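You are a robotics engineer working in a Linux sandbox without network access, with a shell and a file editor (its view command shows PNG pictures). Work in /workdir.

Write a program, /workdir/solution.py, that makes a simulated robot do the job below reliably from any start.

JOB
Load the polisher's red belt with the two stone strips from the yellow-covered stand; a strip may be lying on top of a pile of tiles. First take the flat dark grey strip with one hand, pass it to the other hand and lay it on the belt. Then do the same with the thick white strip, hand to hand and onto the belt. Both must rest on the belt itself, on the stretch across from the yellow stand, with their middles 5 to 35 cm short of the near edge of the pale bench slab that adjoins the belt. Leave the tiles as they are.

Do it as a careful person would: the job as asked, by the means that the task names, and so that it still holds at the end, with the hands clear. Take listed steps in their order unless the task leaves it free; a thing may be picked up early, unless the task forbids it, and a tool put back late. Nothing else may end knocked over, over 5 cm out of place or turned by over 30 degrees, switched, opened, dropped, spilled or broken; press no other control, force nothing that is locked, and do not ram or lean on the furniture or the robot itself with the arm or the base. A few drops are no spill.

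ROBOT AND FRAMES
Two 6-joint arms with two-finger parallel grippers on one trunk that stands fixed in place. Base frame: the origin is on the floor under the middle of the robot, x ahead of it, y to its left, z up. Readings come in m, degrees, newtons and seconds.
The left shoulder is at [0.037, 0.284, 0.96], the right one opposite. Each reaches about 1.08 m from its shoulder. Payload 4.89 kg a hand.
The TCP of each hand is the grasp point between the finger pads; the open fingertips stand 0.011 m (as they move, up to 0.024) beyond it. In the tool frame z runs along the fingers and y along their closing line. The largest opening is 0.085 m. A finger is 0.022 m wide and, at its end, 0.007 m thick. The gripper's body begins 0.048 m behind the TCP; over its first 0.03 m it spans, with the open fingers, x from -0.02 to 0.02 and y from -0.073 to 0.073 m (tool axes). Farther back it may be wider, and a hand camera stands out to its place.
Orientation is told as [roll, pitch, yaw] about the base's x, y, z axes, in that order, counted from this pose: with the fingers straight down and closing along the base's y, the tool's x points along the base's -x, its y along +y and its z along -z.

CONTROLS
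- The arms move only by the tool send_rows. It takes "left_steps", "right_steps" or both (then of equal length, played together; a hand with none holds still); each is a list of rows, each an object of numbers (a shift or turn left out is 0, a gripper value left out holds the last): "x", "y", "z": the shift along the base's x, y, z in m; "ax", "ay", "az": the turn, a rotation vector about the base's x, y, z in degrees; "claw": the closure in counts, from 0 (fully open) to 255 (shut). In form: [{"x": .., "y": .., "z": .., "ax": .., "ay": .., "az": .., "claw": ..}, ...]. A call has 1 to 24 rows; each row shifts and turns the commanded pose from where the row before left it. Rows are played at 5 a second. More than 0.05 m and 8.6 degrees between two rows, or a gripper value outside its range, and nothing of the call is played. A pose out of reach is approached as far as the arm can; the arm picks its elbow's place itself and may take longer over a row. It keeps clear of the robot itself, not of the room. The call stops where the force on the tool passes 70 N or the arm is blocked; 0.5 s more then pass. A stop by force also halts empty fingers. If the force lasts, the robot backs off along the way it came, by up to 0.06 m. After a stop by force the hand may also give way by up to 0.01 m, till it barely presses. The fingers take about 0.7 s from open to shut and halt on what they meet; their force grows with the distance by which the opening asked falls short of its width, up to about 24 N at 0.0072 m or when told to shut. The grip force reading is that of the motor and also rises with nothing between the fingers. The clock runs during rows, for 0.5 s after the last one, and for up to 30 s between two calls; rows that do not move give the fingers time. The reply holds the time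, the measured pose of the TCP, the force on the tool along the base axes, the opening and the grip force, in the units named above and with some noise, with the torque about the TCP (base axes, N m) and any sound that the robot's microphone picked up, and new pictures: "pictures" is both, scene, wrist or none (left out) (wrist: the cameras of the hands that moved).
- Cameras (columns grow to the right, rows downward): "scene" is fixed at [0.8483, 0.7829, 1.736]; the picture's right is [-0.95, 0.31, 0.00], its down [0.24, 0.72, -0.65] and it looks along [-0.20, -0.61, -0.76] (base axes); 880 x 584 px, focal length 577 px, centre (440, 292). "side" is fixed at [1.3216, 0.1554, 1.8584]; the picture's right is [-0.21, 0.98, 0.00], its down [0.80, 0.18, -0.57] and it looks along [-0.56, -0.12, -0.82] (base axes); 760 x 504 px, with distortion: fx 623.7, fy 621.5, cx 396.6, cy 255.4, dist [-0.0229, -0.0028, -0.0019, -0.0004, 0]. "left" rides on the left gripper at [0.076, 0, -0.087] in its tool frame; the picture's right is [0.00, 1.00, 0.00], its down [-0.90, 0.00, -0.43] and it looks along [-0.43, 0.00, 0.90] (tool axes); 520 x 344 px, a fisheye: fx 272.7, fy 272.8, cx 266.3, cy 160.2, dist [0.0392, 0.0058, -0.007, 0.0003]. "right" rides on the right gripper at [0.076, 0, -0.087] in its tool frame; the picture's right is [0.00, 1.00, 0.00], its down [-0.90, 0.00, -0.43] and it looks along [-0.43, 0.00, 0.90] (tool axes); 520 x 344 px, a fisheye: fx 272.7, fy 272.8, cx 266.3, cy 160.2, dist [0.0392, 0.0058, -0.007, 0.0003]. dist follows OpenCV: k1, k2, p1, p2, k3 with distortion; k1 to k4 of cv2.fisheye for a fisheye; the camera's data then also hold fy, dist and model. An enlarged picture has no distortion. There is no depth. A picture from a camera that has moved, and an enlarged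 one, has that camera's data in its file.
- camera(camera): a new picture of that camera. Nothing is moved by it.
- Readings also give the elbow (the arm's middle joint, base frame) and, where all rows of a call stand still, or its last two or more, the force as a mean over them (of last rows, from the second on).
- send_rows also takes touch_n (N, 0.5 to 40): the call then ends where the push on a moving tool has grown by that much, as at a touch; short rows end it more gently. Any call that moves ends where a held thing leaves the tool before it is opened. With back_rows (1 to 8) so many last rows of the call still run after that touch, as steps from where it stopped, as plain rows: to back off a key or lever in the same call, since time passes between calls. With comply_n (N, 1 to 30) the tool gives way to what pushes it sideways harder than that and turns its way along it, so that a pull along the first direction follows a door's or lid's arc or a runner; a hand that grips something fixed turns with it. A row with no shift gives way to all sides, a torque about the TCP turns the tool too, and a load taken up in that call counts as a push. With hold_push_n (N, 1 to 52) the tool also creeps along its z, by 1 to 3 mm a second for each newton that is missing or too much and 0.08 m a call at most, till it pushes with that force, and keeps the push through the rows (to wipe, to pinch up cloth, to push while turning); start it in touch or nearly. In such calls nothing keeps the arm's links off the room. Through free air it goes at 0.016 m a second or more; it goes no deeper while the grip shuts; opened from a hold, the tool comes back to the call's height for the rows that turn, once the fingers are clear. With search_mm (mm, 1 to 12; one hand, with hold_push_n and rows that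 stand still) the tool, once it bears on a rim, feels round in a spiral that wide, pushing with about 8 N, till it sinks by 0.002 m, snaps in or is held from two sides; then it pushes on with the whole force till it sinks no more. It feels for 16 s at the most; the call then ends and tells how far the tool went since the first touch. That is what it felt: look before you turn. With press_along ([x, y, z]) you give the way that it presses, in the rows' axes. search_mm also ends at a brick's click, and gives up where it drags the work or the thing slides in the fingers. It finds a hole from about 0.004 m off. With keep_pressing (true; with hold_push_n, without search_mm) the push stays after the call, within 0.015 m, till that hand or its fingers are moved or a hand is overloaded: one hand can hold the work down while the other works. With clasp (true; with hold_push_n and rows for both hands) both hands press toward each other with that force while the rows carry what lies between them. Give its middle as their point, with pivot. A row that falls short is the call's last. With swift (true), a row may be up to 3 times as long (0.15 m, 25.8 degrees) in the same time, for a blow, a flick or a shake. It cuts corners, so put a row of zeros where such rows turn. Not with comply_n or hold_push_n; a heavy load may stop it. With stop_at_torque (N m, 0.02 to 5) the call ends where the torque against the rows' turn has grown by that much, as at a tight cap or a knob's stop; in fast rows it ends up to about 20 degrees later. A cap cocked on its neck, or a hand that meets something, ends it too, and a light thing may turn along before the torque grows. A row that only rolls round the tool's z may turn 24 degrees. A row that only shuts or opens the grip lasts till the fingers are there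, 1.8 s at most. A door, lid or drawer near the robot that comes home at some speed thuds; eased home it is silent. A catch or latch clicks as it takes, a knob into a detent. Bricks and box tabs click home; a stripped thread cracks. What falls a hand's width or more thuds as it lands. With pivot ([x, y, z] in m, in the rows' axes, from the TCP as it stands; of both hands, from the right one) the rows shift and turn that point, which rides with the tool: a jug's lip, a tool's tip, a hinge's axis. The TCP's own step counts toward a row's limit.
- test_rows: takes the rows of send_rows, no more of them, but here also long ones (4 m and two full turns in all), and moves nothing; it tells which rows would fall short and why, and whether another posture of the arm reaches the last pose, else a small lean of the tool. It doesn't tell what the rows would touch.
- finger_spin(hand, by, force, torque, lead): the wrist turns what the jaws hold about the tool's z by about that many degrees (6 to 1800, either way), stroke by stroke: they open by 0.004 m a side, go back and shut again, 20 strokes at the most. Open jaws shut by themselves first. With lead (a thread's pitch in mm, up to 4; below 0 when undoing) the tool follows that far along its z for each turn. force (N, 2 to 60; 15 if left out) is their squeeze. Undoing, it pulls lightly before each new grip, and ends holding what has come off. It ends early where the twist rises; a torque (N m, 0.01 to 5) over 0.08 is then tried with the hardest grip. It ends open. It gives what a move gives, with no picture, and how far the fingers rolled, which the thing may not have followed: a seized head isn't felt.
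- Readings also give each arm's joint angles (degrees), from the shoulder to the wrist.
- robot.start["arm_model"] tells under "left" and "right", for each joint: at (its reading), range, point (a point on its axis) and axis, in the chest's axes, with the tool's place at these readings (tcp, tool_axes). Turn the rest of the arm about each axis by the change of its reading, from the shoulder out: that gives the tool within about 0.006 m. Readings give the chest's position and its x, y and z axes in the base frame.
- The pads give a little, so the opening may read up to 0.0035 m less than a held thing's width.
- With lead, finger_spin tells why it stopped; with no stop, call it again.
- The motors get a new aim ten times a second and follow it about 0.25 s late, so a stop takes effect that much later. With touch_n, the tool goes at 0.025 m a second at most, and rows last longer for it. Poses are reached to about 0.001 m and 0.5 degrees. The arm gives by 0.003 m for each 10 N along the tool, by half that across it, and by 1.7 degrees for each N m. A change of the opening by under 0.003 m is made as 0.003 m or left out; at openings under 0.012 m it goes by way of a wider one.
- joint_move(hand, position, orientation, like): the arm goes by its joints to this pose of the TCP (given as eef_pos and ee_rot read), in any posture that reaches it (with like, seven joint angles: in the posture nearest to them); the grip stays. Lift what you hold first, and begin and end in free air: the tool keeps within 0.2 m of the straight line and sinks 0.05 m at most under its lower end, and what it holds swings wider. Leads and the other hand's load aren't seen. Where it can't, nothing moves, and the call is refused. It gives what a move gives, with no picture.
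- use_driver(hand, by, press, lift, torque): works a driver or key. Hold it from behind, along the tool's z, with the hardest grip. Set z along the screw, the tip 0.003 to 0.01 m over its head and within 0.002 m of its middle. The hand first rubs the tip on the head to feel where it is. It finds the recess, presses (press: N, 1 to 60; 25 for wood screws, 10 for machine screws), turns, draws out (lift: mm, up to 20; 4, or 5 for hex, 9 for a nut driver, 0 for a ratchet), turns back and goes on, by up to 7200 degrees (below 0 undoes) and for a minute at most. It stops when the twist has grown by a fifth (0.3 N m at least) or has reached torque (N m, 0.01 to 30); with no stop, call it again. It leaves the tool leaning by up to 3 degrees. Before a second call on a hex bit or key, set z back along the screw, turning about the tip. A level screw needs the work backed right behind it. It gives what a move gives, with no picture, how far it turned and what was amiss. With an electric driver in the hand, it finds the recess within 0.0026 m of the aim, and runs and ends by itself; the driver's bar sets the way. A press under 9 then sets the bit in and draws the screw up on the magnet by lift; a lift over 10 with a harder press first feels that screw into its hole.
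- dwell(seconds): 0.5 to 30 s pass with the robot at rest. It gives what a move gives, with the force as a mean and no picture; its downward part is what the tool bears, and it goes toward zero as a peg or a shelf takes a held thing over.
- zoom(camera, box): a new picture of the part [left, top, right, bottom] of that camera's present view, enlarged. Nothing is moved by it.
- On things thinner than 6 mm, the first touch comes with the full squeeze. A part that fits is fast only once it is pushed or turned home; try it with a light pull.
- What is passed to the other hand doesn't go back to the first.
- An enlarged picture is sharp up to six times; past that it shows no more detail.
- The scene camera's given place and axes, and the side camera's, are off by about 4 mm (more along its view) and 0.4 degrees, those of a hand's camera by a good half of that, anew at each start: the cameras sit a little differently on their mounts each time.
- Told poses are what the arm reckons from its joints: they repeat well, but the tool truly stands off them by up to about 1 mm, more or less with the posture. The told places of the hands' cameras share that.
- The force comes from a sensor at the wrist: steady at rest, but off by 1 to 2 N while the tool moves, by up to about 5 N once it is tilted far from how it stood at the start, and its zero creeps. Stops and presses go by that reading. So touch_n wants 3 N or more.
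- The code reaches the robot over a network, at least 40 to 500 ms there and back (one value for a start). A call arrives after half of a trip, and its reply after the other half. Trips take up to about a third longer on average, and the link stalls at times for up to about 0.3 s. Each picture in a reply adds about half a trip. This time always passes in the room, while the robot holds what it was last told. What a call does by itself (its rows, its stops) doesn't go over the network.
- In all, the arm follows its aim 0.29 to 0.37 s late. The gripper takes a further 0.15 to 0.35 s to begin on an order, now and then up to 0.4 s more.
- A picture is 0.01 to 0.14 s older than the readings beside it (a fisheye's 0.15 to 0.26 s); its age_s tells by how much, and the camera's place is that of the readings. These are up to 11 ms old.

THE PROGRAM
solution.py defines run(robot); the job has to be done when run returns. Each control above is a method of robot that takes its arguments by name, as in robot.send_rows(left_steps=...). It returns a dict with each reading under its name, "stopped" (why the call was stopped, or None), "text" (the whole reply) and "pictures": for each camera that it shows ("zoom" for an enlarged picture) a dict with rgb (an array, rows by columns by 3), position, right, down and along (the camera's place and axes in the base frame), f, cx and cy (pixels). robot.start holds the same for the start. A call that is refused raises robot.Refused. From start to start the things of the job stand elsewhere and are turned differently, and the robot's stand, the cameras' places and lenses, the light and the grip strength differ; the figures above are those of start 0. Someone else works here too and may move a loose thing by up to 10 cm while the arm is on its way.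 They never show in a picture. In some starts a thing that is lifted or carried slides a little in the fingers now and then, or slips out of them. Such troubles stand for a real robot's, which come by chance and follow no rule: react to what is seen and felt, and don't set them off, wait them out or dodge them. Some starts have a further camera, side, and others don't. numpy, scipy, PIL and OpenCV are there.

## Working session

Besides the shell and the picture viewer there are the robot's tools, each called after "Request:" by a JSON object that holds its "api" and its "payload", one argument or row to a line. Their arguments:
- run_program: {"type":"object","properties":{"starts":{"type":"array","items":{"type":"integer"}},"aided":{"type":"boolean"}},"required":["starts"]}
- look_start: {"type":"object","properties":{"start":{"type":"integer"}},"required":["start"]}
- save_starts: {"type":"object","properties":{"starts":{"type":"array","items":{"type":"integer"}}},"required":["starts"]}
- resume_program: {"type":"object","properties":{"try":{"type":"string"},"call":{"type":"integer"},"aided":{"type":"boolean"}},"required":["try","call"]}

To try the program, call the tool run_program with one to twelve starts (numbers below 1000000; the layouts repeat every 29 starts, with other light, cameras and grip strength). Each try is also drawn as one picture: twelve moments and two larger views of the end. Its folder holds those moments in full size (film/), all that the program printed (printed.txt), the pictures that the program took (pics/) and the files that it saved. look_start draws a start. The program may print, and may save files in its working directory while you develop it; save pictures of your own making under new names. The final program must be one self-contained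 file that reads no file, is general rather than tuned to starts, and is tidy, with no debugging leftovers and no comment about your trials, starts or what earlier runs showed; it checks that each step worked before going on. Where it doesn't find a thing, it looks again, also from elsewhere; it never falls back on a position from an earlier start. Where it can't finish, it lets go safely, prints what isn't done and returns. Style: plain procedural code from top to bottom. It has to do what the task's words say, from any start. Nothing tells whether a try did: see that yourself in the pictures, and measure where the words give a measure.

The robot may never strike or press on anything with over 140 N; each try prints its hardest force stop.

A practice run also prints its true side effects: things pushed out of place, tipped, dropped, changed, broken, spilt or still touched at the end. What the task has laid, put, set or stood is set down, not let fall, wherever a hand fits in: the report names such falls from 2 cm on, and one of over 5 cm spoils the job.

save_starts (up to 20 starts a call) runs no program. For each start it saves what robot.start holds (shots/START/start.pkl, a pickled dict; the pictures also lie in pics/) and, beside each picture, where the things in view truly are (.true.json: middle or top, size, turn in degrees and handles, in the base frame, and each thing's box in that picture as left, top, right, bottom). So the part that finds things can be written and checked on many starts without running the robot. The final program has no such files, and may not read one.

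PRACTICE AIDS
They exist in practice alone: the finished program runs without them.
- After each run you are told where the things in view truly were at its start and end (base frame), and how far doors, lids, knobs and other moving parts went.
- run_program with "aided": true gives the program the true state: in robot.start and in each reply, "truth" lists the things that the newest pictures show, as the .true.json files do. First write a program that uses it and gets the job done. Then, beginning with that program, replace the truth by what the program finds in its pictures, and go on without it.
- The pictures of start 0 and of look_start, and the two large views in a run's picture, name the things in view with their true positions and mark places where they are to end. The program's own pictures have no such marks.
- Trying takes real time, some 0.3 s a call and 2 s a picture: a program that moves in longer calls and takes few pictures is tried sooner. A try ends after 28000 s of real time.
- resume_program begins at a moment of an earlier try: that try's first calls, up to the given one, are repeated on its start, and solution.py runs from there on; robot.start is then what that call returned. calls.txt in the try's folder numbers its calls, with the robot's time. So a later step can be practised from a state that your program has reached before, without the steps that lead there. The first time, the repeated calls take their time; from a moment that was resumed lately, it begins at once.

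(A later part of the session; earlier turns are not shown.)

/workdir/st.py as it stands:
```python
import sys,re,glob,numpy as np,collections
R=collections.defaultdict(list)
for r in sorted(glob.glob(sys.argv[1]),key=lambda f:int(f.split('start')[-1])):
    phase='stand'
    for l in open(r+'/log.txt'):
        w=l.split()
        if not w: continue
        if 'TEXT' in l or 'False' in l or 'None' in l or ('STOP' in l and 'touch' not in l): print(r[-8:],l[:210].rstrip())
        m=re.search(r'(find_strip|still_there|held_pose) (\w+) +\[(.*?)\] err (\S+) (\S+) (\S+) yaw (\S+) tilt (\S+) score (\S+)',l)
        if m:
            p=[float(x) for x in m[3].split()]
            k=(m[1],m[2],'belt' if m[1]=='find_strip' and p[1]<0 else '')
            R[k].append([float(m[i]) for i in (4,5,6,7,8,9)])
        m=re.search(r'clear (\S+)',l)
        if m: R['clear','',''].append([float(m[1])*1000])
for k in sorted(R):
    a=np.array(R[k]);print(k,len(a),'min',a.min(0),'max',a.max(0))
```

```bash
cd /workdir && cat src/c_room.py src/d_move.py src/e_plan.py
```

```text
# ---------------------------------------------------------------- finding the belt, the slab and the stand

def best_level(views, layer, centre, radius, levels):
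    """The height at which the patches of a colour cover each other best in the pictures."""
    def agreement(level):
        grid = plane(np.array([*centre[:2], level]), 0, radius, radius, radius / 100)
        layers = np.array([sample(view, layer, grid) for view in views])
        count, total = np.isfinite(layers).sum(0), np.nansum(layers, 0)
        return (total ** 2 - np.nansum(layers ** 2, 0)).sum() / ((total * (count - 1)).sum() + 1)
    return float(max(levels, key=agreement))


def largest_patch(views, layer, centre, radius, bridge):
    """Points of the largest patch of a colour at the height of `centre`; gaps of `bridge` cm don't part it."""
    grid = plane(centre, 0, radius, radius, 0.01)
    covered = mean_seen([sample(view, layer, grid) for view in views], least=min(2, len(views))) > 0.6
    covered &= np.linalg.norm(grid - centre, axis=-1) < radius
    labels = ndimage.label(ndimage.binary_dilation(covered, iterations=bridge // 2))[0] * covered
    sizes = np.bincount(labels.ravel(), minlength=2)[1:]
    return grid[labels == np.argmax(sizes) + 1] if sizes.max() > 100 else None


def long_axis(points):
    """Heading of the length of a patch, pointing away from the robot."""
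    middle = points.mean(0)
    axis = np.linalg.svd(points - middle, full_matrices=False)[2][0]
    axis *= np.sign(axis[:2] @ middle[:2])
    return np.degrees(np.arctan2(axis[1], axis[0]))


def rough_layout(views):
    """Patches of the belt and of the stand, or None."""
    centre = UP * best_level(views, "red", np.zeros(3), 1.25, np.arange(0.6, 1.05, 0.01))
    belt = largest_patch(views, "red", centre, 1.25, 4)
    stand = largest_patch(views, "yellow", centre, 1.25, 20)
    return None if belt is None or stand is None else (belt, stand)


def fit_belt(views, centre, yaw):
    """A point on the centre line of the belt's top and the belt's heading, or None."""
    level = best_level(views, "red", centre, 0.25, centre[2] + np.arange(-0.04, 0.04, 0.002))
    grid = plane(np.array([*centre[:2], level]), yaw, 0.25, 0.12, 0.002)
    red = mean_seen([sample(view, "red", grid) for view in views]) > 0.5
    widths = red.sum(0)
    whole = (abs(widths - np.percentile(widths, 70)) <= 1.5) & (widths > 40)
    if whole.sum() < 100:
        return None
    middles = (grid * red[..., None]).sum(0)[whole] / widths[whole, None]
    return middles.mean(0), long_axis(middles)


def slab_edge(views, start, yaw, toward):
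    """How far along the belt from `start` the dark floor beside it gives way to the pale slab, or None."""
    cell, span = 0.005, 20
    band = plane(start + 0.22 * toward - 0.03 * UP, yaw, 0.7, 0.04, cell)
    kernel = np.repeat([1.0, -1.0], span) / span
    profiles = [mean_seen(sample(view, "colour", band).min(-1)) for view in views]
    steps = np.nan_to_num(mean_seen([np.convolve(profile, kernel, "same") for profile in profiles], least=2))
    distances = (band.mean(0) - start) @ heading(yaw)
    steps[(distances < 0) | (distances > 0.6)] = 0
    return distances[np.argmax(steps)] if steps.max() > 0.25 else None


def obstacle_points(views, area, base, top):
    """Points of whatever may stand on the stand: a line of sight that ends on yellow passes through free air."""
    centre, radius = cv2.minEnclosingCircle(area)
    grid = plane(np.array([*centre, base]), 0, radius, radius, 0.007)
    solid = inside(area, grid) > 0
    points = [np.empty((0, 3))]
    for rise in np.arange(0.012, top - base, 0.01):
        layer = grid + UP * rise
        solid &= np.nan_to_num([sample(view, "yellow", layer) for view in views]).max(0) < 0.9
        solid = ndimage.binary_opening(solid, np.ones((6, 6)))
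        points.append(layer[solid])
    return np.vstack(points)


# ---------------------------------------------------------------- moving and looking

def unwound(hand, pose):
    """The same pose with its yaw within half a turn of the arm's bearing, so that the wrist never winds up."""
    bearing = np.degrees(np.arctan2(pose[1] - SIDE[hand] * SHOULDER_Y, pose[0]))
    return np.array([*pose[:3], bearing + wrap(pose[3] - bearing), pose[4]])


def hand_pose(hand):
    place, axes = read_pose(latest, hand)
    return unwound(hand, [*place, *np.degrees([np.arctan2(-axes[0, 1], axes[1, 1]), np.arcsin(-axes[2, 0])])])


def holds(hand):
    """Whether something keeps fingers apart that were told to shut."""
    return told_to_shut[hand] and latest[hand + "_opening"] > 0.008


def poses_between(start, goal, step, turn):
    count = max(np.linalg.norm(goal[:3] - start[:3]) / step, np.linalg.norm(goal[3:] - start[3:]) / turn, 1)
    return np.linspace(start, goal, int(np.ceil(count)) + 1)[1:]


def rows_along(hand, path, step, turn):
    """Rows that take a hand from where it is through the poses of a path."""
    place, axes = read_pose(latest, hand)
    rows, last = [], hand_pose(hand)
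    for goal in path:
        for last in poses_between(last, unwound(hand, goal), step, turn):
            rotation = Rotation.from_matrix(tool_axes(last) @ axes.T).as_rotvec(degrees=True)
            rows.append(dict(zip(("x", "y", "z", "ax", "ay", "az"), map(float, [*(last[:3] - place), *rotation]))))
            place, axes = last[:3], tool_axes(last)
    return rows


def reachable(robot, hand, path):
    return "every row is in reach" in robot.test_rows(**{hand + "_steps": rows_along(hand, path, 0.2, 45)})["text"]


def move(robot, hand, goal, step=0.04, touch=None):
    """Take a hand straight to a pose. False if it ends short: out of reach, or at a touch where one is asked for."""
    options = {"touch_n": touch} if touch else {}
    for _ in range(8):
        rows = rows_along(hand, [goal], step, 7)
        latest.update(robot.send_rows(**{hand + "_steps": rows[:24]}, **options))
        stopped = latest["stopped"]
        if stopped and "left the tool" in stopped:
            # The emptied fingers shut, which tells the caller of the loss.
            latest.update(robot.dwell(seconds=1))
        elif stopped and not touch:
            raise Unfinished(f"the {hand} arm was {stopped}")
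        if (stopped and touch) or (not stopped and len(rows) <= 24):
            break
    return not stopped and np.linalg.norm(hand_pose(hand)[:3] - goal[:3]) < 0.006


def travel(robot, hand, path, step=0.04):
    for pose in path:
        if not move(robot, hand, pose, step):
            raise Unfinished(f"the {hand} hand cannot reach {np.round(pose[:3], 2)}")


def set_opening(robot, hand, opening):
    """Bring the fingers to a width; at 0 they grip."""
    claw = int(round(255 * (1 - opening / FULL_OPENING)))
    told_to_shut[hand] = opening == 0
    for _ in range(3):
        latest.update(robot.send_rows(**{hand + "_steps": [{"claw": claw}] + [{}] * 4}))
        if not latest["stopped"] and latest[hand + "_opening"] > opening - 0.004:
            return
    raise Unfinished(f"the {hand} fingers do not move as told")


def look(robot, hand):
    """A view from a hand's camera, once the arm is at rest."""
    latest.update(robot.dwell(seconds=0.5))
    return make_view(robot.camera(camera=hand)["pictures"][hand], latest)


def look_from(robot, hand, poses):
    """Views from several poses, or from as near to them as the arm gets."""
    views = []
    for pose in poses:
        move(robot, hand, pose)
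        views.append(look(robot, hand))
    return views


def poses_about(point, yaw, offsets, height, lean):
    """Hand poses at one height, set off from a point along a heading and across it."""
    return [np.array([*(point + a * heading(yaw) + b * heading(yaw + 90))[:2], height, yaw, lean]) for a, b in offsets]


def park(robot, room, hand):
    travel(robot, hand, [np.array([0.42, 0.42 * SIDE[hand], room["cruise"], 0, 0])])


# ---------------------------------------------------------------- planning

def grip_pose(strip, pose, offset, lean, depth=0.0):
    """The hand's pose on a strip: `offset` short of its middle, the fingertips `depth` under its underside."""
    _, width, thickness = strip["size"]
    rise = tip_drop(width, lean) - thickness / 2 - depth
    return np.array([*(pose[:3] + strip_axes(pose) @ [-offset, 0, rise]), pose[3], lean + pose[4]])


def reversed_pose(pose):
    """The same strip, taken from its other end."""
    return np.array([*pose[:3], pose[3] + 180, -pose[4]])


def clearance(strip, pose, path, obstacles):
    """The least gap to the obstacles, up to 25 mm: of the open hand along a path, and of the strip as it rises."""
    top, aside, above, grip = path
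    hand = hand_points(strip["size"][1] + 0.025) @ tool_axes(grip).T
    rising = poses_between(top, aside, 0.025, 7)
    stations = np.vstack([rising, poses_between(aside, above, 0.025, 7), poses_between(above, grip, 0.025, 7)])
    points = [hand + station[:3] for station in stations]
    points += [strip_points(strip, pose) + (station - grip)[:3] for station in rising]
    return min(obstacles.query(np.vstack(points), distance_upper_bound=0.025)[0].min(), 0.025)


def plan_pick(robot, hand, strip, pose, obstacles, top, blocked):
    """The way down to a lying strip: from which end, how far from its middle, leaning how much, past what side."""
    obstacles = cKDTree(obstacles)
    shifts = [np.zeros(3)] + [0.07 * heading(yaw) for yaw in range(0, 360, 45)]
    plans = []
    for end, offset, lean, shift in itertools.product((pose, reversed_pose(pose)), strip["grip_offsets"],
                                                      (LEAN, 26, 34), shifts):
        grip = unwound(hand, grip_pose(strip, end, offset, lean))
        above = shifted(grip, UP * (strip["size"][2] + 0.05))
        aside = shifted(above, shift)
        path = [shifted(aside, UP * (top - aside[2])), aside, above, grip]
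        cost = 100 * offset + 0.2 * lean + shift.any() + abs(grip[3] + 90 * SIDE[hand]) / 180
        cost += 10 * sum(np.linalg.norm(grip[:3] - other[:3]) < 0.025 for other in blocked)
        cost -= 1000 * clearance(strip, pose, path, obstacles)
        plans.append((cost, {"pose": end, "offset": offset, "lean": lean, "path": path}))
    for _, plan in sorted(plans, key=lambda entry: entry[0]):
        if reachable(robot, hand, plan["path"]):
            return plan
    raise Unfinished(f"the {strip['name']} is out of reach")


def belt_place(room, strip, short):
    """A strip's pose in its lane, its middle `short` of the slab's edge."""
    middle = room["edge"] - short * heading(room["yaw"]) + strip["lane"] * room["toward"] + UP * strip["size"][2] / 2
    return np.array([*middle, room["yaw"], 0])


def plan_laying(robot, room, strip):
    """The way down to a strip's place on the belt, as near the middle of the stretch as the arm reaches."""
    for short in (0.21, 0.24, 0.27, 0.30):
        grip = grip_pose(strip, belt_place(room, strip, short), TAKER_OFFSET, LEAN, TAKER_DEPTH)
        path = [shifted(grip, 0.12 * UP), shifted(grip, 0.045 * UP), grip]
        if reachable(robot, room["taker"], [shifted(pose, 0.01 * heading(room["yaw"])) for pose in path]):
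            return path
    raise Unfinished("the stretch of the belt is out of reach")


def lies_right(room, strip, pose):
    """Whether a strip lies in its lane from end to end, on the stretch of the belt that is asked for."""
    if pose is None:
        return False
    ends = pose[:3] + np.outer([-0.5, 0.5], heading(pose[3])) * strip["size"][0]
    in_lane = abs((ends - room["edge"]) @ room["toward"] - strip["lane"]).max() < 0.012
    return in_lane and 0.10 < (room["edge"] - pose[:3]) @ heading(room["yaw"]) < 0.33
```

```bash
cd /workdir && cat src/f_job.py; cat dbg.py; cat t9.py t11.py t14.py ld.py
```

```text
# ---------------------------------------------------------------- the steps

def find_room(robot):
    """Roughly where the belt and the stand are, and which hand serves which."""
    views = [make_view(picture, latest) for picture in robot.start["pictures"].values()]
    layout = rough_layout(views)
    for spread in (0.3, 0.55):
        if layout is None:
            for hand, side in SIDE.items():
                views += look_from(robot, hand, [np.array([0.5, spread * side, hand_pose(hand)[2] + 0.03, 0, 15])])
            layout = rough_layout(views)
    if layout is None:
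        raise Unfinished("the belt and the stand were not both found")
    belt, stand = layout
    yaw = long_axis(belt)
    side = np.sign((stand.mean(0) - belt.mean(0)) @ heading(yaw + 90))
    giver, taker = ("left", "right") if side > 0 else ("right", "left")
    return {"views": views, "belt": belt.mean(0), "stand": stand, "yaw": yaw, "side": side,
            "giver": giver, "taker": taker, "cruise": belt[0, 2] + 0.31}


def near_end(points, yaw):
    """The middle of the end of a patch that is turned to the robot."""
    along, across = points @ heading(yaw), points @ heading(yaw + 90)
    middle = np.percentile(across, [2, 98]).mean()
    return np.percentile(along, 2) * heading(yaw) + middle * heading(yaw + 90) + points[0, 2] * UP


def measure_belt(robot, room):
    """The belt's centre line across from the stand, and the point on it where the slab begins."""
    along = heading(room["yaw"])
    start = room["belt"] + ((near_end(room["stand"], room["yaw"]) - room["belt"]) @ along) * along
    views = []
    for ahead in (0.0, 0.12, -0.12):
        offsets = [(ahead, across * room["side"]) for across in (-0.08, 0.04, 0.18)]
        views += look_from(robot, room["taker"], poses_about(start, room["yaw"], offsets, start[2] + 0.27, 22))
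        belt = fit_belt(views, start + 0.15 * along, room["yaw"])
        if belt is None:
            continue
        middle, yaw = belt
        origin = middle + ((start - middle) @ heading(yaw)) * heading(yaw)
        toward = room["side"] * heading(yaw + 90)
        distance = slab_edge(views + room["views"], origin, yaw, toward)
        if distance is not None:
            room.update(yaw=yaw, toward=toward, edge=origin + distance * heading(yaw))
            return
    raise Unfinished("the belt's centre line or the slab's edge was not found")


def update_stand(room, views):
    """Take the stand's outline from new views, if they show it."""
    centre = room["stand"].mean(0)
    if len(views) > 1:
        centre[2] = best_level(views, "yellow", centre, 0.3, centre[2] + np.arange(-0.08, 0.06, 0.004))
    stand = largest_patch(views, "yellow", centre, 0.5, 20)
    if stand is not None:
        room["stand"] = stand


def search_stand(robot, room, strip):
    """A strip's pose on the stand or on a pile, and the points of what stands around it."""
    hand, offsets = room["giver"], [(0.0, 0.0), (0.1, -0.13), (0.17, -0.02), (0.1, 0.1)]
    set_opening(robot, hand, FULL_OPENING)
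    for ahead, turn in ((0.0, 0), (-0.05, 35), (0.15, -35)):
        point = near_end(room["stand"], room["yaw"]) + ahead * heading(room["yaw"])
        views = look_from(robot, hand, poses_about(point, room["yaw"] + turn, offsets, room["cruise"], 0))
        update_stand(room, views)
        area, table = cv2.convexHull(np.float32(room["stand"][:, :2]))[:, 0], room["stand"][0, 2]
        levels = table + np.arange(-0.016, 0.24, 0.008)
        pose = find_strip(views, strip, area, levels)
        if pose is not None:
            break
    else:
        raise Unfinished(f"the {strip['name']} was not found on the stand")
    white = pose if strip is WHITE else find_strip(views, WHITE, area, levels)
    piled = white is not None and white[2] > table + 0.08
    top = white[2] - WHITE["size"][2] / 2 if piled else table + 0.25
    obstacles = obstacle_points(views, area, pose[2] - strip["size"][2] / 2, top)
    if strip is DARK and white is not None:
        obstacles = np.vstack([obstacles, strip_points(WHITE, white)])
    return pose, obstacles


def grip_lying(robot, hand, strip, grip, blocked):
    """Feel down to what a strip lies on, and shut the fingers just clear of that."""
    travel(robot, hand, [shifted(grip, UP * (hand_pose(hand) - grip)[2])])
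    felt = not move(robot, hand, shifted(grip, -0.012 * UP), 0.003, touch=4)
    lowest = hand_pose(hand)
    if lowest[2] > grip[2] + 0.005 + 0.003 * min(len(blocked), 2):
        blocked.append(grip)
        return
    travel(robot, hand, [shifted(lowest, UP * (0.003 if felt else 0.01))])
    set_opening(robot, hand, 0)
    if not holds(hand) or latest[hand + "_opening"] > strip["size"][1] + 0.008:
        set_opening(robot, hand, strip["size"][1] + 0.025)


def pick_up(robot, hand, strip, plan, blocked):
    """Go down to a strip, grip it and lift it. False, with the hand back up, if it has moved or slipped."""
    _, width, thickness = strip["size"]
    top, aside, above, grip = plan["path"]
    travel(robot, hand, [top])
    set_opening(robot, hand, width + 0.025)
    if move(robot, hand, aside, 0.01, touch=5) and move(robot, hand, above, 0.01, touch=5):
        pose = still_there(look(robot, hand), strip, plan["pose"])
        if pose is not None:
            grip_lying(robot, hand, strip, grip_pose(strip, pose, plan["offset"], plan["lean"]), blocked)
    else:
        blocked.append(grip)
    lifted = shifted(hand_pose(hand), UP * (thickness + 0.005))
    travel(robot, hand, [lifted, shifted(aside, UP * max(0, lifted[2] - aside[2])), top], 0.02)
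    return holds(hand)


def set_down(robot, hand, strip, path):
    """Carry a strip along a path, lower it until it rests, let go and rise. False if it slipped out on the way."""
    travel(robot, hand, path[:-1], 0.03)
    if holds(hand) and move(robot, hand, shifted(path[-1], -0.025 * UP), 0.003, touch=10):
        travel(robot, hand, path[-2::-1])
        raise Unfinished(f"nothing was felt under the {strip['name']}")
    arrived = holds(hand)
    set_opening(robot, hand, max(latest[hand + "_opening"], strip["size"][1]) + 0.01)
    travel(robot, hand, path[-2::-1], 0.02)
    return arrived


def hand_over(robot, room, strip, plan):
    """Pass a strip to the other hand. False if it has slipped out, or sat so badly that it was put back."""
    giver, taker, side = room["giver"], room["taker"], SIDE[room["giver"]]
    opening = strip["size"][1] + 0.025
    expected = np.array([PASS_AHEAD, 0, room["cruise"] - 0.04, -90 * side, 0])
    watch = np.array([*(expected[:3] + [-0.11, -0.11 * side, 0.09]), 45 * side, 40])
    travel(robot, taker, [watch])
    set_opening(robot, taker, FULL_OPENING)
    before = look(robot, taker)
    travel(robot, giver, [grip_pose(strip, expected, plan["offset"], plan["lean"])], 0.03)
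    for extra_depth in (0, 0.006, 0.012):
        pose = held_pose(before, look(robot, taker), strip, expected)
        if not holds(giver):
            return False
        if pose is None or pose[4] < -25 or (pose - hand_pose(giver))[:3] @ heading(pose[3]) < 0.018:
            break
        grip = grip_pose(strip, reversed_pose(pose), TAKER_OFFSET, LEAN, TAKER_DEPTH + extra_depth)
        travel(robot, taker, [backed_off(grip, 0.07)])
        set_opening(robot, taker, opening)
        if move(robot, taker, grip, 0.005, touch=5):
            set_opening(robot, taker, 0)
        if holds(taker) and abs(latest[taker + "_opening"] - latest[giver + "_opening"]) < 0.004:
            set_opening(robot, giver, opening)
            travel(robot, giver, [backed_off(hand_pose(giver), 0.08)], 0.02)
            park(robot, room, giver)
            return holds(taker)
        set_opening(robot, taker, opening)
        travel(robot, taker, [backed_off(grip, 0.07), watch])
        set_opening(robot, taker, FULL_OPENING)
    set_down(robot, giver, strip, plan["path"])
    return False


def search_belt(robot, room, strips):
    """The poses of strips on the belt; None for one that isn't seen there."""
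    hand, along, toward = room["taker"], heading(room["yaw"]), room["toward"]
    area = np.float32([(room["edge"] + a * along + b * toward)[:2]
                       for a, b in ((-0.55, -0.043), (0.05, -0.043), (0.05, 0.043), (-0.55, 0.043))])
    height = room["edge"][2] + 0.22
    move(robot, hand, poses_about(room["edge"], room["yaw"], [(-0.33, 0)], height, 15)[0])
    set_opening(robot, hand, FULL_OPENING)
    for back in (0.33, 0.48, 0.2):
        offsets = [(-back, -0.06), (-back, 0.06)]
        views = look_from(robot, hand, poses_about(room["edge"], room["yaw"], offsets, height, 15))
        poses = [find_strip(views, strip, area, [room["edge"][2]]) for strip in strips]
        if all(pose is not None for pose in poses):
            break
    return poses


def lay_on_belt(robot, room, strip):
    """Lay the strip that the second hand holds in its lane, and note whether it slipped out instead."""
    laid = set_down(robot, room["taker"], strip, room["laying"][strip["name"]])
    room["slipped"] = None if laid else strip


def check_belt(robot, room, strips):
    """Make sure that the strips lie where they should; one that doesn't, or that slipped out, is laid anew."""
    hand, blocked = room["taker"], []
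    for repairs_left in range(3, -1, -1):
        poses = search_belt(robot, room, strips)
        wrong = [(strip, pose) for strip, pose in zip(strips, poses)
                 if strip is room["slipped"] or not lies_right(room, strip, pose)]
        if not wrong:
            return
        strip, pose = wrong[-1]
        if pose is None or not repairs_left:
            raise Unfinished(f"the {strip['name']} is not seen in its place on the belt")
        others = [strip_points(other, seen) for other, seen in zip(strips, poses)
                  if other is not strip and seen is not None]
        plan = plan_pick(robot, hand, strip, pose, np.vstack([np.empty((0, 3)), *others]), pose[2] + 0.12, blocked)
        if pick_up(robot, hand, strip, plan, blocked):
            lay_on_belt(robot, room, strip)


def load(robot, room, strip):
    """Take a strip from the stand, pass it over and lay it on the belt."""
    blocked = []
    for _ in range(6):
        pose, obstacles = search_stand(robot, room, strip)
        plan = plan_pick(robot, room["giver"], strip, pose, obstacles, room["cruise"], blocked)
        room["way_back"] = plan["path"]
        if pick_up(robot, room["giver"], strip, plan, blocked) and hand_over(robot, room, strip, plan):
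            lay_on_belt(robot, room, strip)
            return
    raise Unfinished(f"the {strip['name']} could not be picked up")


def let_go(robot, room, strip):
    """Put down whatever is still held: on the belt, or back where it came from."""
    try:
        if holds(room["giver"]) and holds(room["taker"]):
            set_opening(robot, room["giver"], FULL_OPENING)
            move(robot, room["giver"], shifted(hand_pose(room["giver"]), 0.08 * UP))
        if holds(room["taker"]):
            park(robot, room, room["giver"])
            lay_on_belt(robot, room, strip)
        elif holds(room["giver"]):
            set_down(robot, room["giver"], strip, room["way_back"])
    except (Unfinished, robot.Refused) as trouble:
        print(f"The {strip['name']} could not be put down: {trouble}.")


def run(robot):
    latest.update(robot.start)
    told_to_shut.update(left=False, right=False)
    room, laid, strip = None, [], DARK
    try:
        room = find_room(robot)
        first_look = poses_about(near_end(room["stand"], room["yaw"]), room["yaw"], [(0.1, 0)], room["cruise"], 0)
        update_stand(room, look_from(robot, room["giver"], first_look))
        measure_belt(robot, room)
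        room["laying"] = {each["name"]: plan_laying(robot, room, each) for each in (DARK, WHITE)}
        for strip in (DARK, WHITE):
            load(robot, room, strip)
            check_belt(robot, room, laid + [strip])
            laid.append(strip)
        park(robot, room, room["taker"])
        print("Both strips lie on the belt.")
    except (Unfinished, robot.Refused) as trouble:
        if room:
            let_go(robot, room, strip)
        missing = " and the ".join(each["name"] for each in (DARK, WHITE) if each not in laid)
        undone = f"laying the {missing} on the belt" if missing else "drawing the hand back"
        print(f"Stopped: {trouble}. Not done, or not checked: {undone}.")


# ---- DEBUG ONLY
import pickle, time, traceback
_LOG=[];_TXT=[];_T={}
def _say(*a): _TXT.append(('%6.1f '%latest.get('t',0))+' '.join(map(str,a)))
np.set_printoptions(precision=3,suppress=True,linewidth=200)
_NAME={'dark grey strip':'broken stone strip','white strip':'stone strip'}
def _err(strip,p):
    if p is None: return 'None'
    t=_T.get(_NAME[strip['name']])
    if not t: return str(np.round(p,3))
    d=(p[:3]-t['centre'])@strip_axes(p)*1000
    return '%s err %.1f %.1f %.1f yaw %.1f tilt %s'%(np.round(p,3),*d,wrap(p[3]-t['yaw'],180),t['tilt'])
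class _Proxy:
    def __init__(s,r): s._r=r;s.start=r.start;s.Refused=r.Refused
    def __getattr__(s,n):
        f=getattr(s._r,n)
        def g(**k):
            r=f(**k)
            for t in r.get('truth') or []: _T[t['name']]=t
            if r.get('stopped'): _say('  STOP',n,r['stopped'].split('; the commanded')[0].replace('the force on the tool changed by as much as was asked','touch')[:200],[ (h,r[h+'_eef_pos'],r[h+'_ft_force']) for h in SIDE if h+'_steps' in k])
            for l in r['text'].split('\n'):
                if not l.startswith(('t:','left','right','chest','pictures','every row')) and 'as much as was asked' not in l and n not in('camera',): _say('  TEXT',n,l[:200])
            if r.get('pictures'):
                tags=[x.name for x in traceback.extract_stack() if x.name in _TAGS]
                _LOG.append(dict(tag='/'.join(tags),pics=r['pictures'],truth=r.get('truth'),read={a:b for a,b in latest.items() if a not in('pictures','truth','text','arm_model')}))
            return r
        return g
_TAGS=('find_room','measure_belt','search_stand','pick_up','hand_over','search_belt','check_belt')
def _wrap(name,fmt):
    f=globals()[name]
    def g(*a,**k):
        t=time.process_time();r=f(*a,**k);_say(name,fmt(a,r),'(%.1fs)'%(time.process_time()-t));return r
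    globals()[name]=g
def _score(v,s,p): return '' if p is None else 'score %.2f'%outline_score(v,s,p[None],0.002)[0]
_S=[0];_bn=best_nearby
def best_nearby(*a):
    r=_bn(*a);_S[0]=r[1];return r
_wrap('find_strip',lambda a,r:a[1]['name'][:5]+' '+_err(a[1],r)+' '+_score(a[0],a[1],r))
_wrap('still_there',lambda a,r:a[1]['name'][:5]+' '+_err(a[1],r)+' '+_score([a[0]],a[1],r if r is not None else a[2]))
_wrap('held_pose',lambda a,r:a[2]['name'][:5]+' '+_err(a[2],r)+' score %.2f'%_S[0])
_wrap('plan_pick',lambda a,r:'off %.3f lean %d grip %s shift %s clear %.3f'%(r['offset'],r['lean'],np.round(r['path'][3],3),np.round((r['path'][1]-r['path'][2])[:2],2),clearance(a[2],a[3],r['path'],cKDTree(a[4]))))
_wrap('plan_laying',lambda a,r:str(np.round(r[-1],3)))
_wrap('measure_belt',lambda a,r:'edge %s yaw %.1f'%(np.round(a[1]['edge'],3),a[1]['yaw']))
_wrap('update_stand',lambda a,r:'near %s n %d'%(np.round(near_end(a[0]['stand'],a[0]['yaw']),3),len(a[0]['stand'])))
_wrap('set_opening',lambda a,r:'%s %.3f -> %s %s at %s'%(a[1],a[2],latest[a[1]+'_opening'],latest[a[1]+'_finger_force'],np.round(hand_pose(a[1]),3)))
_wrap('grip_lying',lambda a,r:'planned %s'%np.round(a[3],3))
_wrap('pick_up',lambda a,r:str(r))
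_wrap('hand_over',lambda a,r:str(r))
_wrap('lies_right',lambda a,r:str(r))
_run=run
def run(robot):
    for t in robot.start.get('truth') or []: _T[t['name']]=t
    _LOG.append(dict(tag='start',pics=robot.start['pictures'],truth=robot.start.get('truth'),read={a:b for a,b in robot.start.items() if a not in('pictures','truth','text')}))
    try: _run(_Proxy(robot))
    finally: pickle.dump(_LOG,open('log.pkl','wb'));open('log.txt','w').write('\n'.join(_TXT)+'\n')
from logs import *
from lib import *
from t1 import tpose,err
import sys
N={'dark':(DARK,'broken stone strip'),'white':(WHITE,'stone strip')}
def tone(views,strip,p):
    spine=p[:3]+np.linspace([-0.45,0,0.5],[0.45,0,0.5],20)*strip['size']@strip_axes(p).T
    return np.nanmedian([sample(v,'colour',spine[None])[0].mean(-1)-np.nanpercentile(v['colour'].mean(-1),97) for v in views])
def groups(L,tag,n):
    g=[]
    for e in L:
        if e['tag'].endswith(tag):
            g.append(e)
            if len(g)==n: yield g;g=[]
        else: g=[]
for r in runs(sys.argv[1])[int(sys.argv[2])::2]:
    L=log(r)
    for g in groups(L,'search_stand',4):
        views=[make_view(e['pics']['left'],e['read']) for e in g]
        T={t['name']:t for e in g for t in e['truth']}
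        c=np.array([*T['stone strip']['centre'][:2],0.80]);room={'stand':c[None]};update_stand(room,views)
        area, table = cv2.convexHull(np.float32(room["stand"][:, :2]))[:, 0], room["stand"][0, 2]
        levels = table + np.arange(-0.016, 0.24, 0.008)
        for k,(strip,n) in N.items():
            fits=[refine(views,strip,p,True) for p in ridge_candidates(views,strip,area,levels)]
            fits=[f for f in fits if cv2.pointPolygonTest(area, tuple(f[0][:2]), False) >= 0]
            t=tpose(T[n]) if n in T else np.zeros(5)
            tr=[f for f in fits if same_place(f[0],t,0.016,4)];fa=sorted([f for f in fits if not same_place(f[0],t,0.016,4)],key=lambda f:-f[1])
            tr=sorted(tr,key=lambda f:-f[1])
            print(r[-7:],k,'T n%d'%len(tr),' '.join('%.2f/%.2f'%(s,tone(views,strip,p)) for p,s in tr[:1]),'F',' '.join('%.2f/%.2f'%(s,tone(views,strip,p)) for p,s in fa[:3]),flush=True)
from logs import *
from lib import *
from t1 import tpose,err
import sys
N={'dark':(DARK,'broken stone strip'),'white':(WHITE,'stone strip')}
def groups(L,tag,n):
    g=[]
    for e in L:
        if e['tag'].endswith(tag):
            g.append(e)
            if len(g)==n: yield g;g=[]
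        else: g=[]
for r in runs(sys.argv[1])[int(sys.argv[2])::2]:
    L=log(r);out=[]
    for g in groups(L,'search_stand',4):
        views=[make_view(e['pics']['left'],e['read']) for e in g]
        T={t['name']:t for e in g for t in e['truth']}
        c=np.array([*T['stone strip']['centre'][:2],0.80]);room={'stand':c[None]};update_stand(room,views)
        area, table = cv2.convexHull(np.float32(room["stand"][:, :2]))[:, 0], room["stand"][0, 2]
        levels = table + np.arange(-0.016, 0.24, 0.008)
        for k,(strip,n) in N.items():
            p=find_strip(views,strip,area,levels)
            out.append(k[0]+':'+('-' if p is None else 'ok' if n in T and same_place(p,tpose(T[n]),0.012,3) else 'WRONG'))
    print(r[-7:],*out,flush=True)
from ld import *
from lib import *
from mont import mont
np.set_printoptions(precision=3,suppress=True,linewidth=200)
F=sorted(glob.glob('runs/020_start2008/pics/*left.png'))
for g in (F[2:6],F[7:11],F[-12:-8],F[-8:-4],F[-4:]):
    views=[make_view(*shot(f)) for f in g]
    room={'stand':np.array([[0.85,0.42,0.8]])};update_stand(room,views)
    area, table = cv2.convexHull(np.float32(room["stand"][:, :2]))[:, 0], room["stand"][0, 2]
    print(g[0][-12:],'stand',len(room['stand']),round(table,3),area.min(0),area.max(0))
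    for strip in (DARK,WHITE):
        fits=sorted([refine(views,strip,p,True) for p in ridge_candidates(views,strip,area,table+np.arange(-0.016,0.24,0.008))],key=lambda f:-f[1])
        print('  ',strip['name'][:5],[(p[:4],round(s,2),bool(has_its_tone(views,strip,p))) for p,s in fits[:2]])
    print('   true white',refine(views,WHITE,np.array([0.869,0.365,0.984,0,0]),True))
im=cv2.imread(F[-10]);print(im[170,150:260:3,1])
ims=[cv2.imread(f) for f in (F[4],F[6],F[11],F[-10])]
ims+=[np.clip((i.astype(float)-215)*6.3,0,255).astype(np.uint8) for i in ims]
cv2.imwrite('v/m1.png',mont(ims,4,480))
import glob,json,cv2,numpy as np
from scipy.spatial.transform import Rotation
CAM=np.array([[0,1,0],[-0.90,0,-0.43],[-0.43,0,0.90]],float);CAM/=np.linalg.norm(CAM,axis=1,keepdims=True)
def shot(f,opening=0.085):
    p=json.load(open(f[:-4]+'.json'));p['rgb']=cv2.imread(f)[:,:,::-1].copy()
    A=np.array([p['right'],p['down'],p['along']]).T@CAM
    pos=np.array(p['position'])-A@[0.076,0,-0.087]
    rot=Rotation.from_matrix(A@np.diag([-1.,1,-1])).as_euler('xyz',degrees=True)
    read={}
    for h in('left','right'): read.update({h+'_eef_pos':pos,h+'_ee_rot':rot,h+'_opening':opening})
    return p,read
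```

```bash
cd /workdir && python st.py 'runs/026_*' 2>&1 | head -70; cat runs/026_start179/log.txt | cut -c1-200 | tail -40; cat logs.py lp.py t7.py t13.py
```

```text
start122   25.2 find_strip white None  (4.9s)
start122  140.1 find_strip white None  (4.1s)
start122  155.6 find_strip white None  (3.7s)
start124   80.0   STOP send_rows stopped in row 5 (left hand): the held thing left the tool [('left', [0.6308, 0.3912, 0.8866], [0.7, -0.1, -0.2])]
start124   80.0   TEXT send_rows stopped in row 5 (left hand): the held thing left the tool; the commanded pose is now the measured one
start124   88.3 pick_up False (0.1s)
start166   71.9 pick_up False (0.1s)
start179   28.0 find_strip white None  (5.0s)
start179  143.0 find_strip white None  (4.2s)
start179  160.6 find_strip white None  (4.1s)
start179  177.2 find_strip white None  (3.8s)
tart2008   28.8 find_strip white None  (4.7s)
tart2008  146.9 find_strip white None  (4.0s)
tart2008  163.9 find_strip white None  (3.5s)
('clear', '', '') 25 min [21.] max [25.]
('find_strip', 'dark', '') 16 min [-3.4  -4.1  -6.   -0.5   0.    0.57] max [0.4  2.6  5.   0.5  0.   0.81]
('find_strip', 'dark', 'belt') 21 min [-2.3  -3.3  -4.   -0.5   0.    0.76] max [5.9 2.8 0.  0.5 0.  0.8]
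('find_strip', 'white', '') 23 min [-3.5  -3.6  -6.   -0.5   0.    0.42] max [2.5  3.6  5.   0.   0.   0.84]
('find_strip', 'white', 'belt') 10 min [-1.7 -2.9 -4.  -0.5  0.   0.8] max [2.3  0.6  0.   0.   0.   0.85]
('held_pose', 'dark', '') 12 min [-2.   -1.   -4.    0.    0.    0.58] max [ 3.   -0.    1.    0.    7.    0.67]
('held_pose', 'white', '') 11 min [-1.   -1.   -2.2  -1.    0.    0.57] max [ 4.    1.    1.2   1.   10.    0.63]
('still_there', 'dark', '') 14 min [-7.5  -1.9  -6.   -1.    0.    0.64] max [6.8  1.9  5.   0.5  0.   0.79]
('still_there', 'white', '') 11 min [-2.5  -2.6  -6.   -0.5   0.    0.53] max [9.5 2.  5.  0.  0.  0.7]
   3.5 update_stand near [0.65  0.461 0.84 ] n 386 (0.0s)
  13.2 measure_belt edge [ 1.029 -0.411  0.826] yaw 0.0 (0.3s)
  13.2 plan_laying [ 0.789 -0.437  0.849  0.01  18.   ] (0.0s)
  13.2 plan_laying [ 0.789 -0.387  0.849  0.01  18.   ] (0.0s)
  15.6 set_opening left 0.085 -> 0.0852 0.2 at [ 0.77   0.355  1.15  -0.5   -0.   ] (0.0s)
  28.0 update_stand near [0.64  0.482 0.8  ] n 636 (0.2s)
  28.0 find_strip dark  [ 0.669  0.382  0.807 88.     0.   ] err -0.9 2.5 1.0 yaw 0.0 tilt 0 score 0.57 (4.6s)
  28.0 find_strip white None  (5.0s)
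  28.0 plan_pick off 0.030 lean 18 grip [  0.67    0.412   0.827 -92.     18.   ] shift [0. 0.] clear 0.025 (1.8s)
  46.7 set_opening left 0.045 -> 0.0452 0.0 at [  0.67    0.414   1.15  -91.9    17.8  ] (0.0s)
  60.5 still_there dark  [  0.671   0.383   0.807 268.5     0.   ] err -0.1 0.5 1.0 yaw 0.5 tilt 0 score 0.72 (0.0s)
  61.6   STOP send_rows stopped in row 23 (left hand): touch [('left', [0.6728, 0.413, 0.8253], [-0.7, -0.2, 0.3])]
  70.1 set_opening left 0.000 -> 0.02 34.1 at [  0.673   0.413   0.828 -91.531  18.3  ] (0.0s)
  70.1 grip_lying planned [  0.672   0.413   0.827 268.5    18.   ] (0.0s)
  75.9 pick_up True (0.1s)
  80.0 set_opening right 0.085 -> 0.0852 0.2 at [ 0.41  -0.11   1.2   44.971 40.   ] (0.0s)
  85.9 held_pose dark  [  0.52    0.      1.103 -90.     -0.5  ] err 0.0 0.0 -4.0 yaw 0.0 tilt 0 score 0.67 (0.1s)
  90.9 set_opening right 0.045 -> 0.0452 0.0 at [ 0.52  -0.053  1.186 90.032 18.4  ] (0.0s)
  96.6 set_opening right 0.000 -> 0.02 34.1 at [ 0.52  -0.031  1.121 90.032 18.4  ] (0.0s)
  98.8 set_opening left 0.045 -> 0.0452 0.1 at [  0.52    0.03    1.13  -89.938  18.1  ] (0.0s)
 104.1 hand_over True (0.2s)
 109.7   STOP send_rows stopped in row 17 (right hand): touch [('right', [0.7893, -0.4363, 0.8562], [-0.3, 0.2, 1.7])]
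 115.9 set_opening right 0.030 -> 0.0304 0.1 at [ 0.789 -0.436  0.856 -0.408 17.9  ] (0.0s)
 122.5 set_opening right 0.085 -> 0.0852 0.1 at [ 0.699 -0.411  1.046  0.025 14.7  ] (0.0s)
 127.4 find_strip dark  [ 0.818 -0.433  0.832  0.     0.   ] err -2.3 2.8 -4.0 yaw 0.0 tilt 0 score 0.76 (0.2s)
 127.4 lies_right True (0.0s)
 130.2 set_opening left 0.085 -> 0.0852 0.0 at [0.42  0.42  1.15  0.099 0.3  ] (0.0s)
 143.0 update_stand near [0.633 0.478 0.8  ] n 612 (0.2s)
 143.0 find_strip white None  (4.2s)
 160.6 update_stand near [0.625 0.476 0.8  ] n 493 (0.2s)
 160.6 find_strip white None  (4.1s)
 177.2 update_stand near [0.667 0.48  0.804] n 621 (0.2s)
 177.2 find_strip white None  (3.8s)
import pickle,glob,numpy as np,cv2
from mont import mont
def runs(pat='runs/00[67]_*'): return sorted(glob.glob(pat),key=lambda f:int(f.split('start')[-1]))
def log(r): return pickle.load(open(r+'/log.pkl','rb'))
def lab(rgb,t):
    i=np.ascontiguousarray(rgb[:,:,::-1]);cv2.putText(i,t,(5,20),0,0.6,(0,255,0),2);return i
import sys
from logs import *
r=glob.glob('runs/'+sys.argv[1]+'*')[0];L=log(r)
sel=[(k,e) for k,e in enumerate(L) if any(t in e['tag'] for t in sys.argv[2].split(','))]
if len(sys.argv)>5: sel=eval('sel['+sys.argv[5]+']')
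cv2.imwrite('v/m1.png',mont([lab(p['rgb'],'%d %s'%(k,e['tag'][-12:])) for k,e in sel for p in e['pics'].values()],int(sys.argv[3]),int(sys.argv[4])))
from logs import *
from lib import *
from t1 import tpose,err
import cam,sys
rng=np.random.default_rng(0)
N={'dark':(DARK,'broken stone strip'),'white':(WHITE,'stone strip')}
for r in runs(sys.argv[1]):
    s=int(r.split('start')[-1]);L=log(r)
    st='dark';seen=False
    for k,e in enumerate(L):
        if 'search_belt' in e['tag']: seen=True
        if e['tag']=='search_stand' and seen: st='white'
        if e['tag']=='pick_up':
            strip,n=N[st];t=[t for t in e['truth'] if t['name']==n]
            if not t: continue
            t=tpose(t[0]);v=[make_view(e['pics']['left'],e['read'])]
            if k and L[k-1]['tag']=='pick_up': continue
            p,sc=refine(v,strip,t,False)
            miss=[]
            for i in range(40):
                a=rng.uniform(0,360);d=rng.uniform(0.03,0.1)*heading(a)
                q=still_there(v[0],strip,shifted(t,d))
                if q is not None: miss.append('%d/%d'%tuple((d@strip_axes(t))[:2]*1000))
            print(s,st,k,err(p,t),'%.2f'%sc,'missed',miss)
from logs import *
from lib import *
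import sys,collections
np.set_printoptions(precision=1,suppress=True,linewidth=200)
def variant(before, after, strip, expected, top, soft):
    change = after["colour"] - before["colour"]
    change = np.sqrt(((change - np.nanmedian(change, (0, 1))) ** 2).mean(-1, keepdims=True))
    views = [dict(after, colour=(change / (change + soft)).repeat(3, -1))]
    wide = np.arange(-0.064, 0.065, 0.008), [0], np.arange(-0.03, 0.005, 0.002), [0], np.arange(-30, top, 1.5)
    narrow = np.arange(-8, 9, 2) / 1000, [0], np.arange(-3, 4) / 1000, [0], np.arange(-1, 1.1, 0.5)
    pose, _ = best_nearby(views, strip, expected, wide, 0.004)
    return best_nearby(views, strip, pose, narrow, 0.0025)
D=[]
for r in runs('runs/010_*')+runs('runs/011_*')+runs('runs/012_*'):
    L=log(r);H=[e for e in L if e['tag']=='hand_over']
    for k,(strip,n) in enumerate(((DARK,'broken stone strip'),(WHITE,'stone strip'))):
        E=H[2*k:2*k+2]
        b,a=[make_view(e['pics']['right'],e['read']) for e in E]
        t=[t for t in E[1]['truth'] if t['name']==n][0]
        p,_=read_pose(E[1]['read'],'right');exp=np.array([0.52,0,round(p[2]-0.09,2),-90,0])
        D.append((r,b,a,strip,exp,np.array([*t['centre'],-90,-t['tilt']])))
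def at(p,y): return p[2]+(p[1]-y)*np.tan(np.radians(p[4]))
for name,f in [('old',lambda *a:(held_pose(*a),0))]+[('top %s soft %s'%(t,s),lambda *a,t=t,s=s:variant(*a,t,s)) for t in () for s in ()]:
    R=collections.defaultdict(list)
    for r,b,a,strip,exp,tr in D:
        p,s=f(b,a,strip,exp);y=p[1]-0.03
        R[strip['name'][:5]].append([(p[1]-tr[1])*1000,(at(p,y)-at(tr,y))*1000,p[4]-tr[4],s*100])
    print(name,*[(k,np.min(v,0),np.max(v,0),np.std(v,0)[1].round(1)) for k,v in R.items()])
```

```bash
cd /workdir && python lp.py 026_start179 search_stand 4 480
```

```text
(no output)
```

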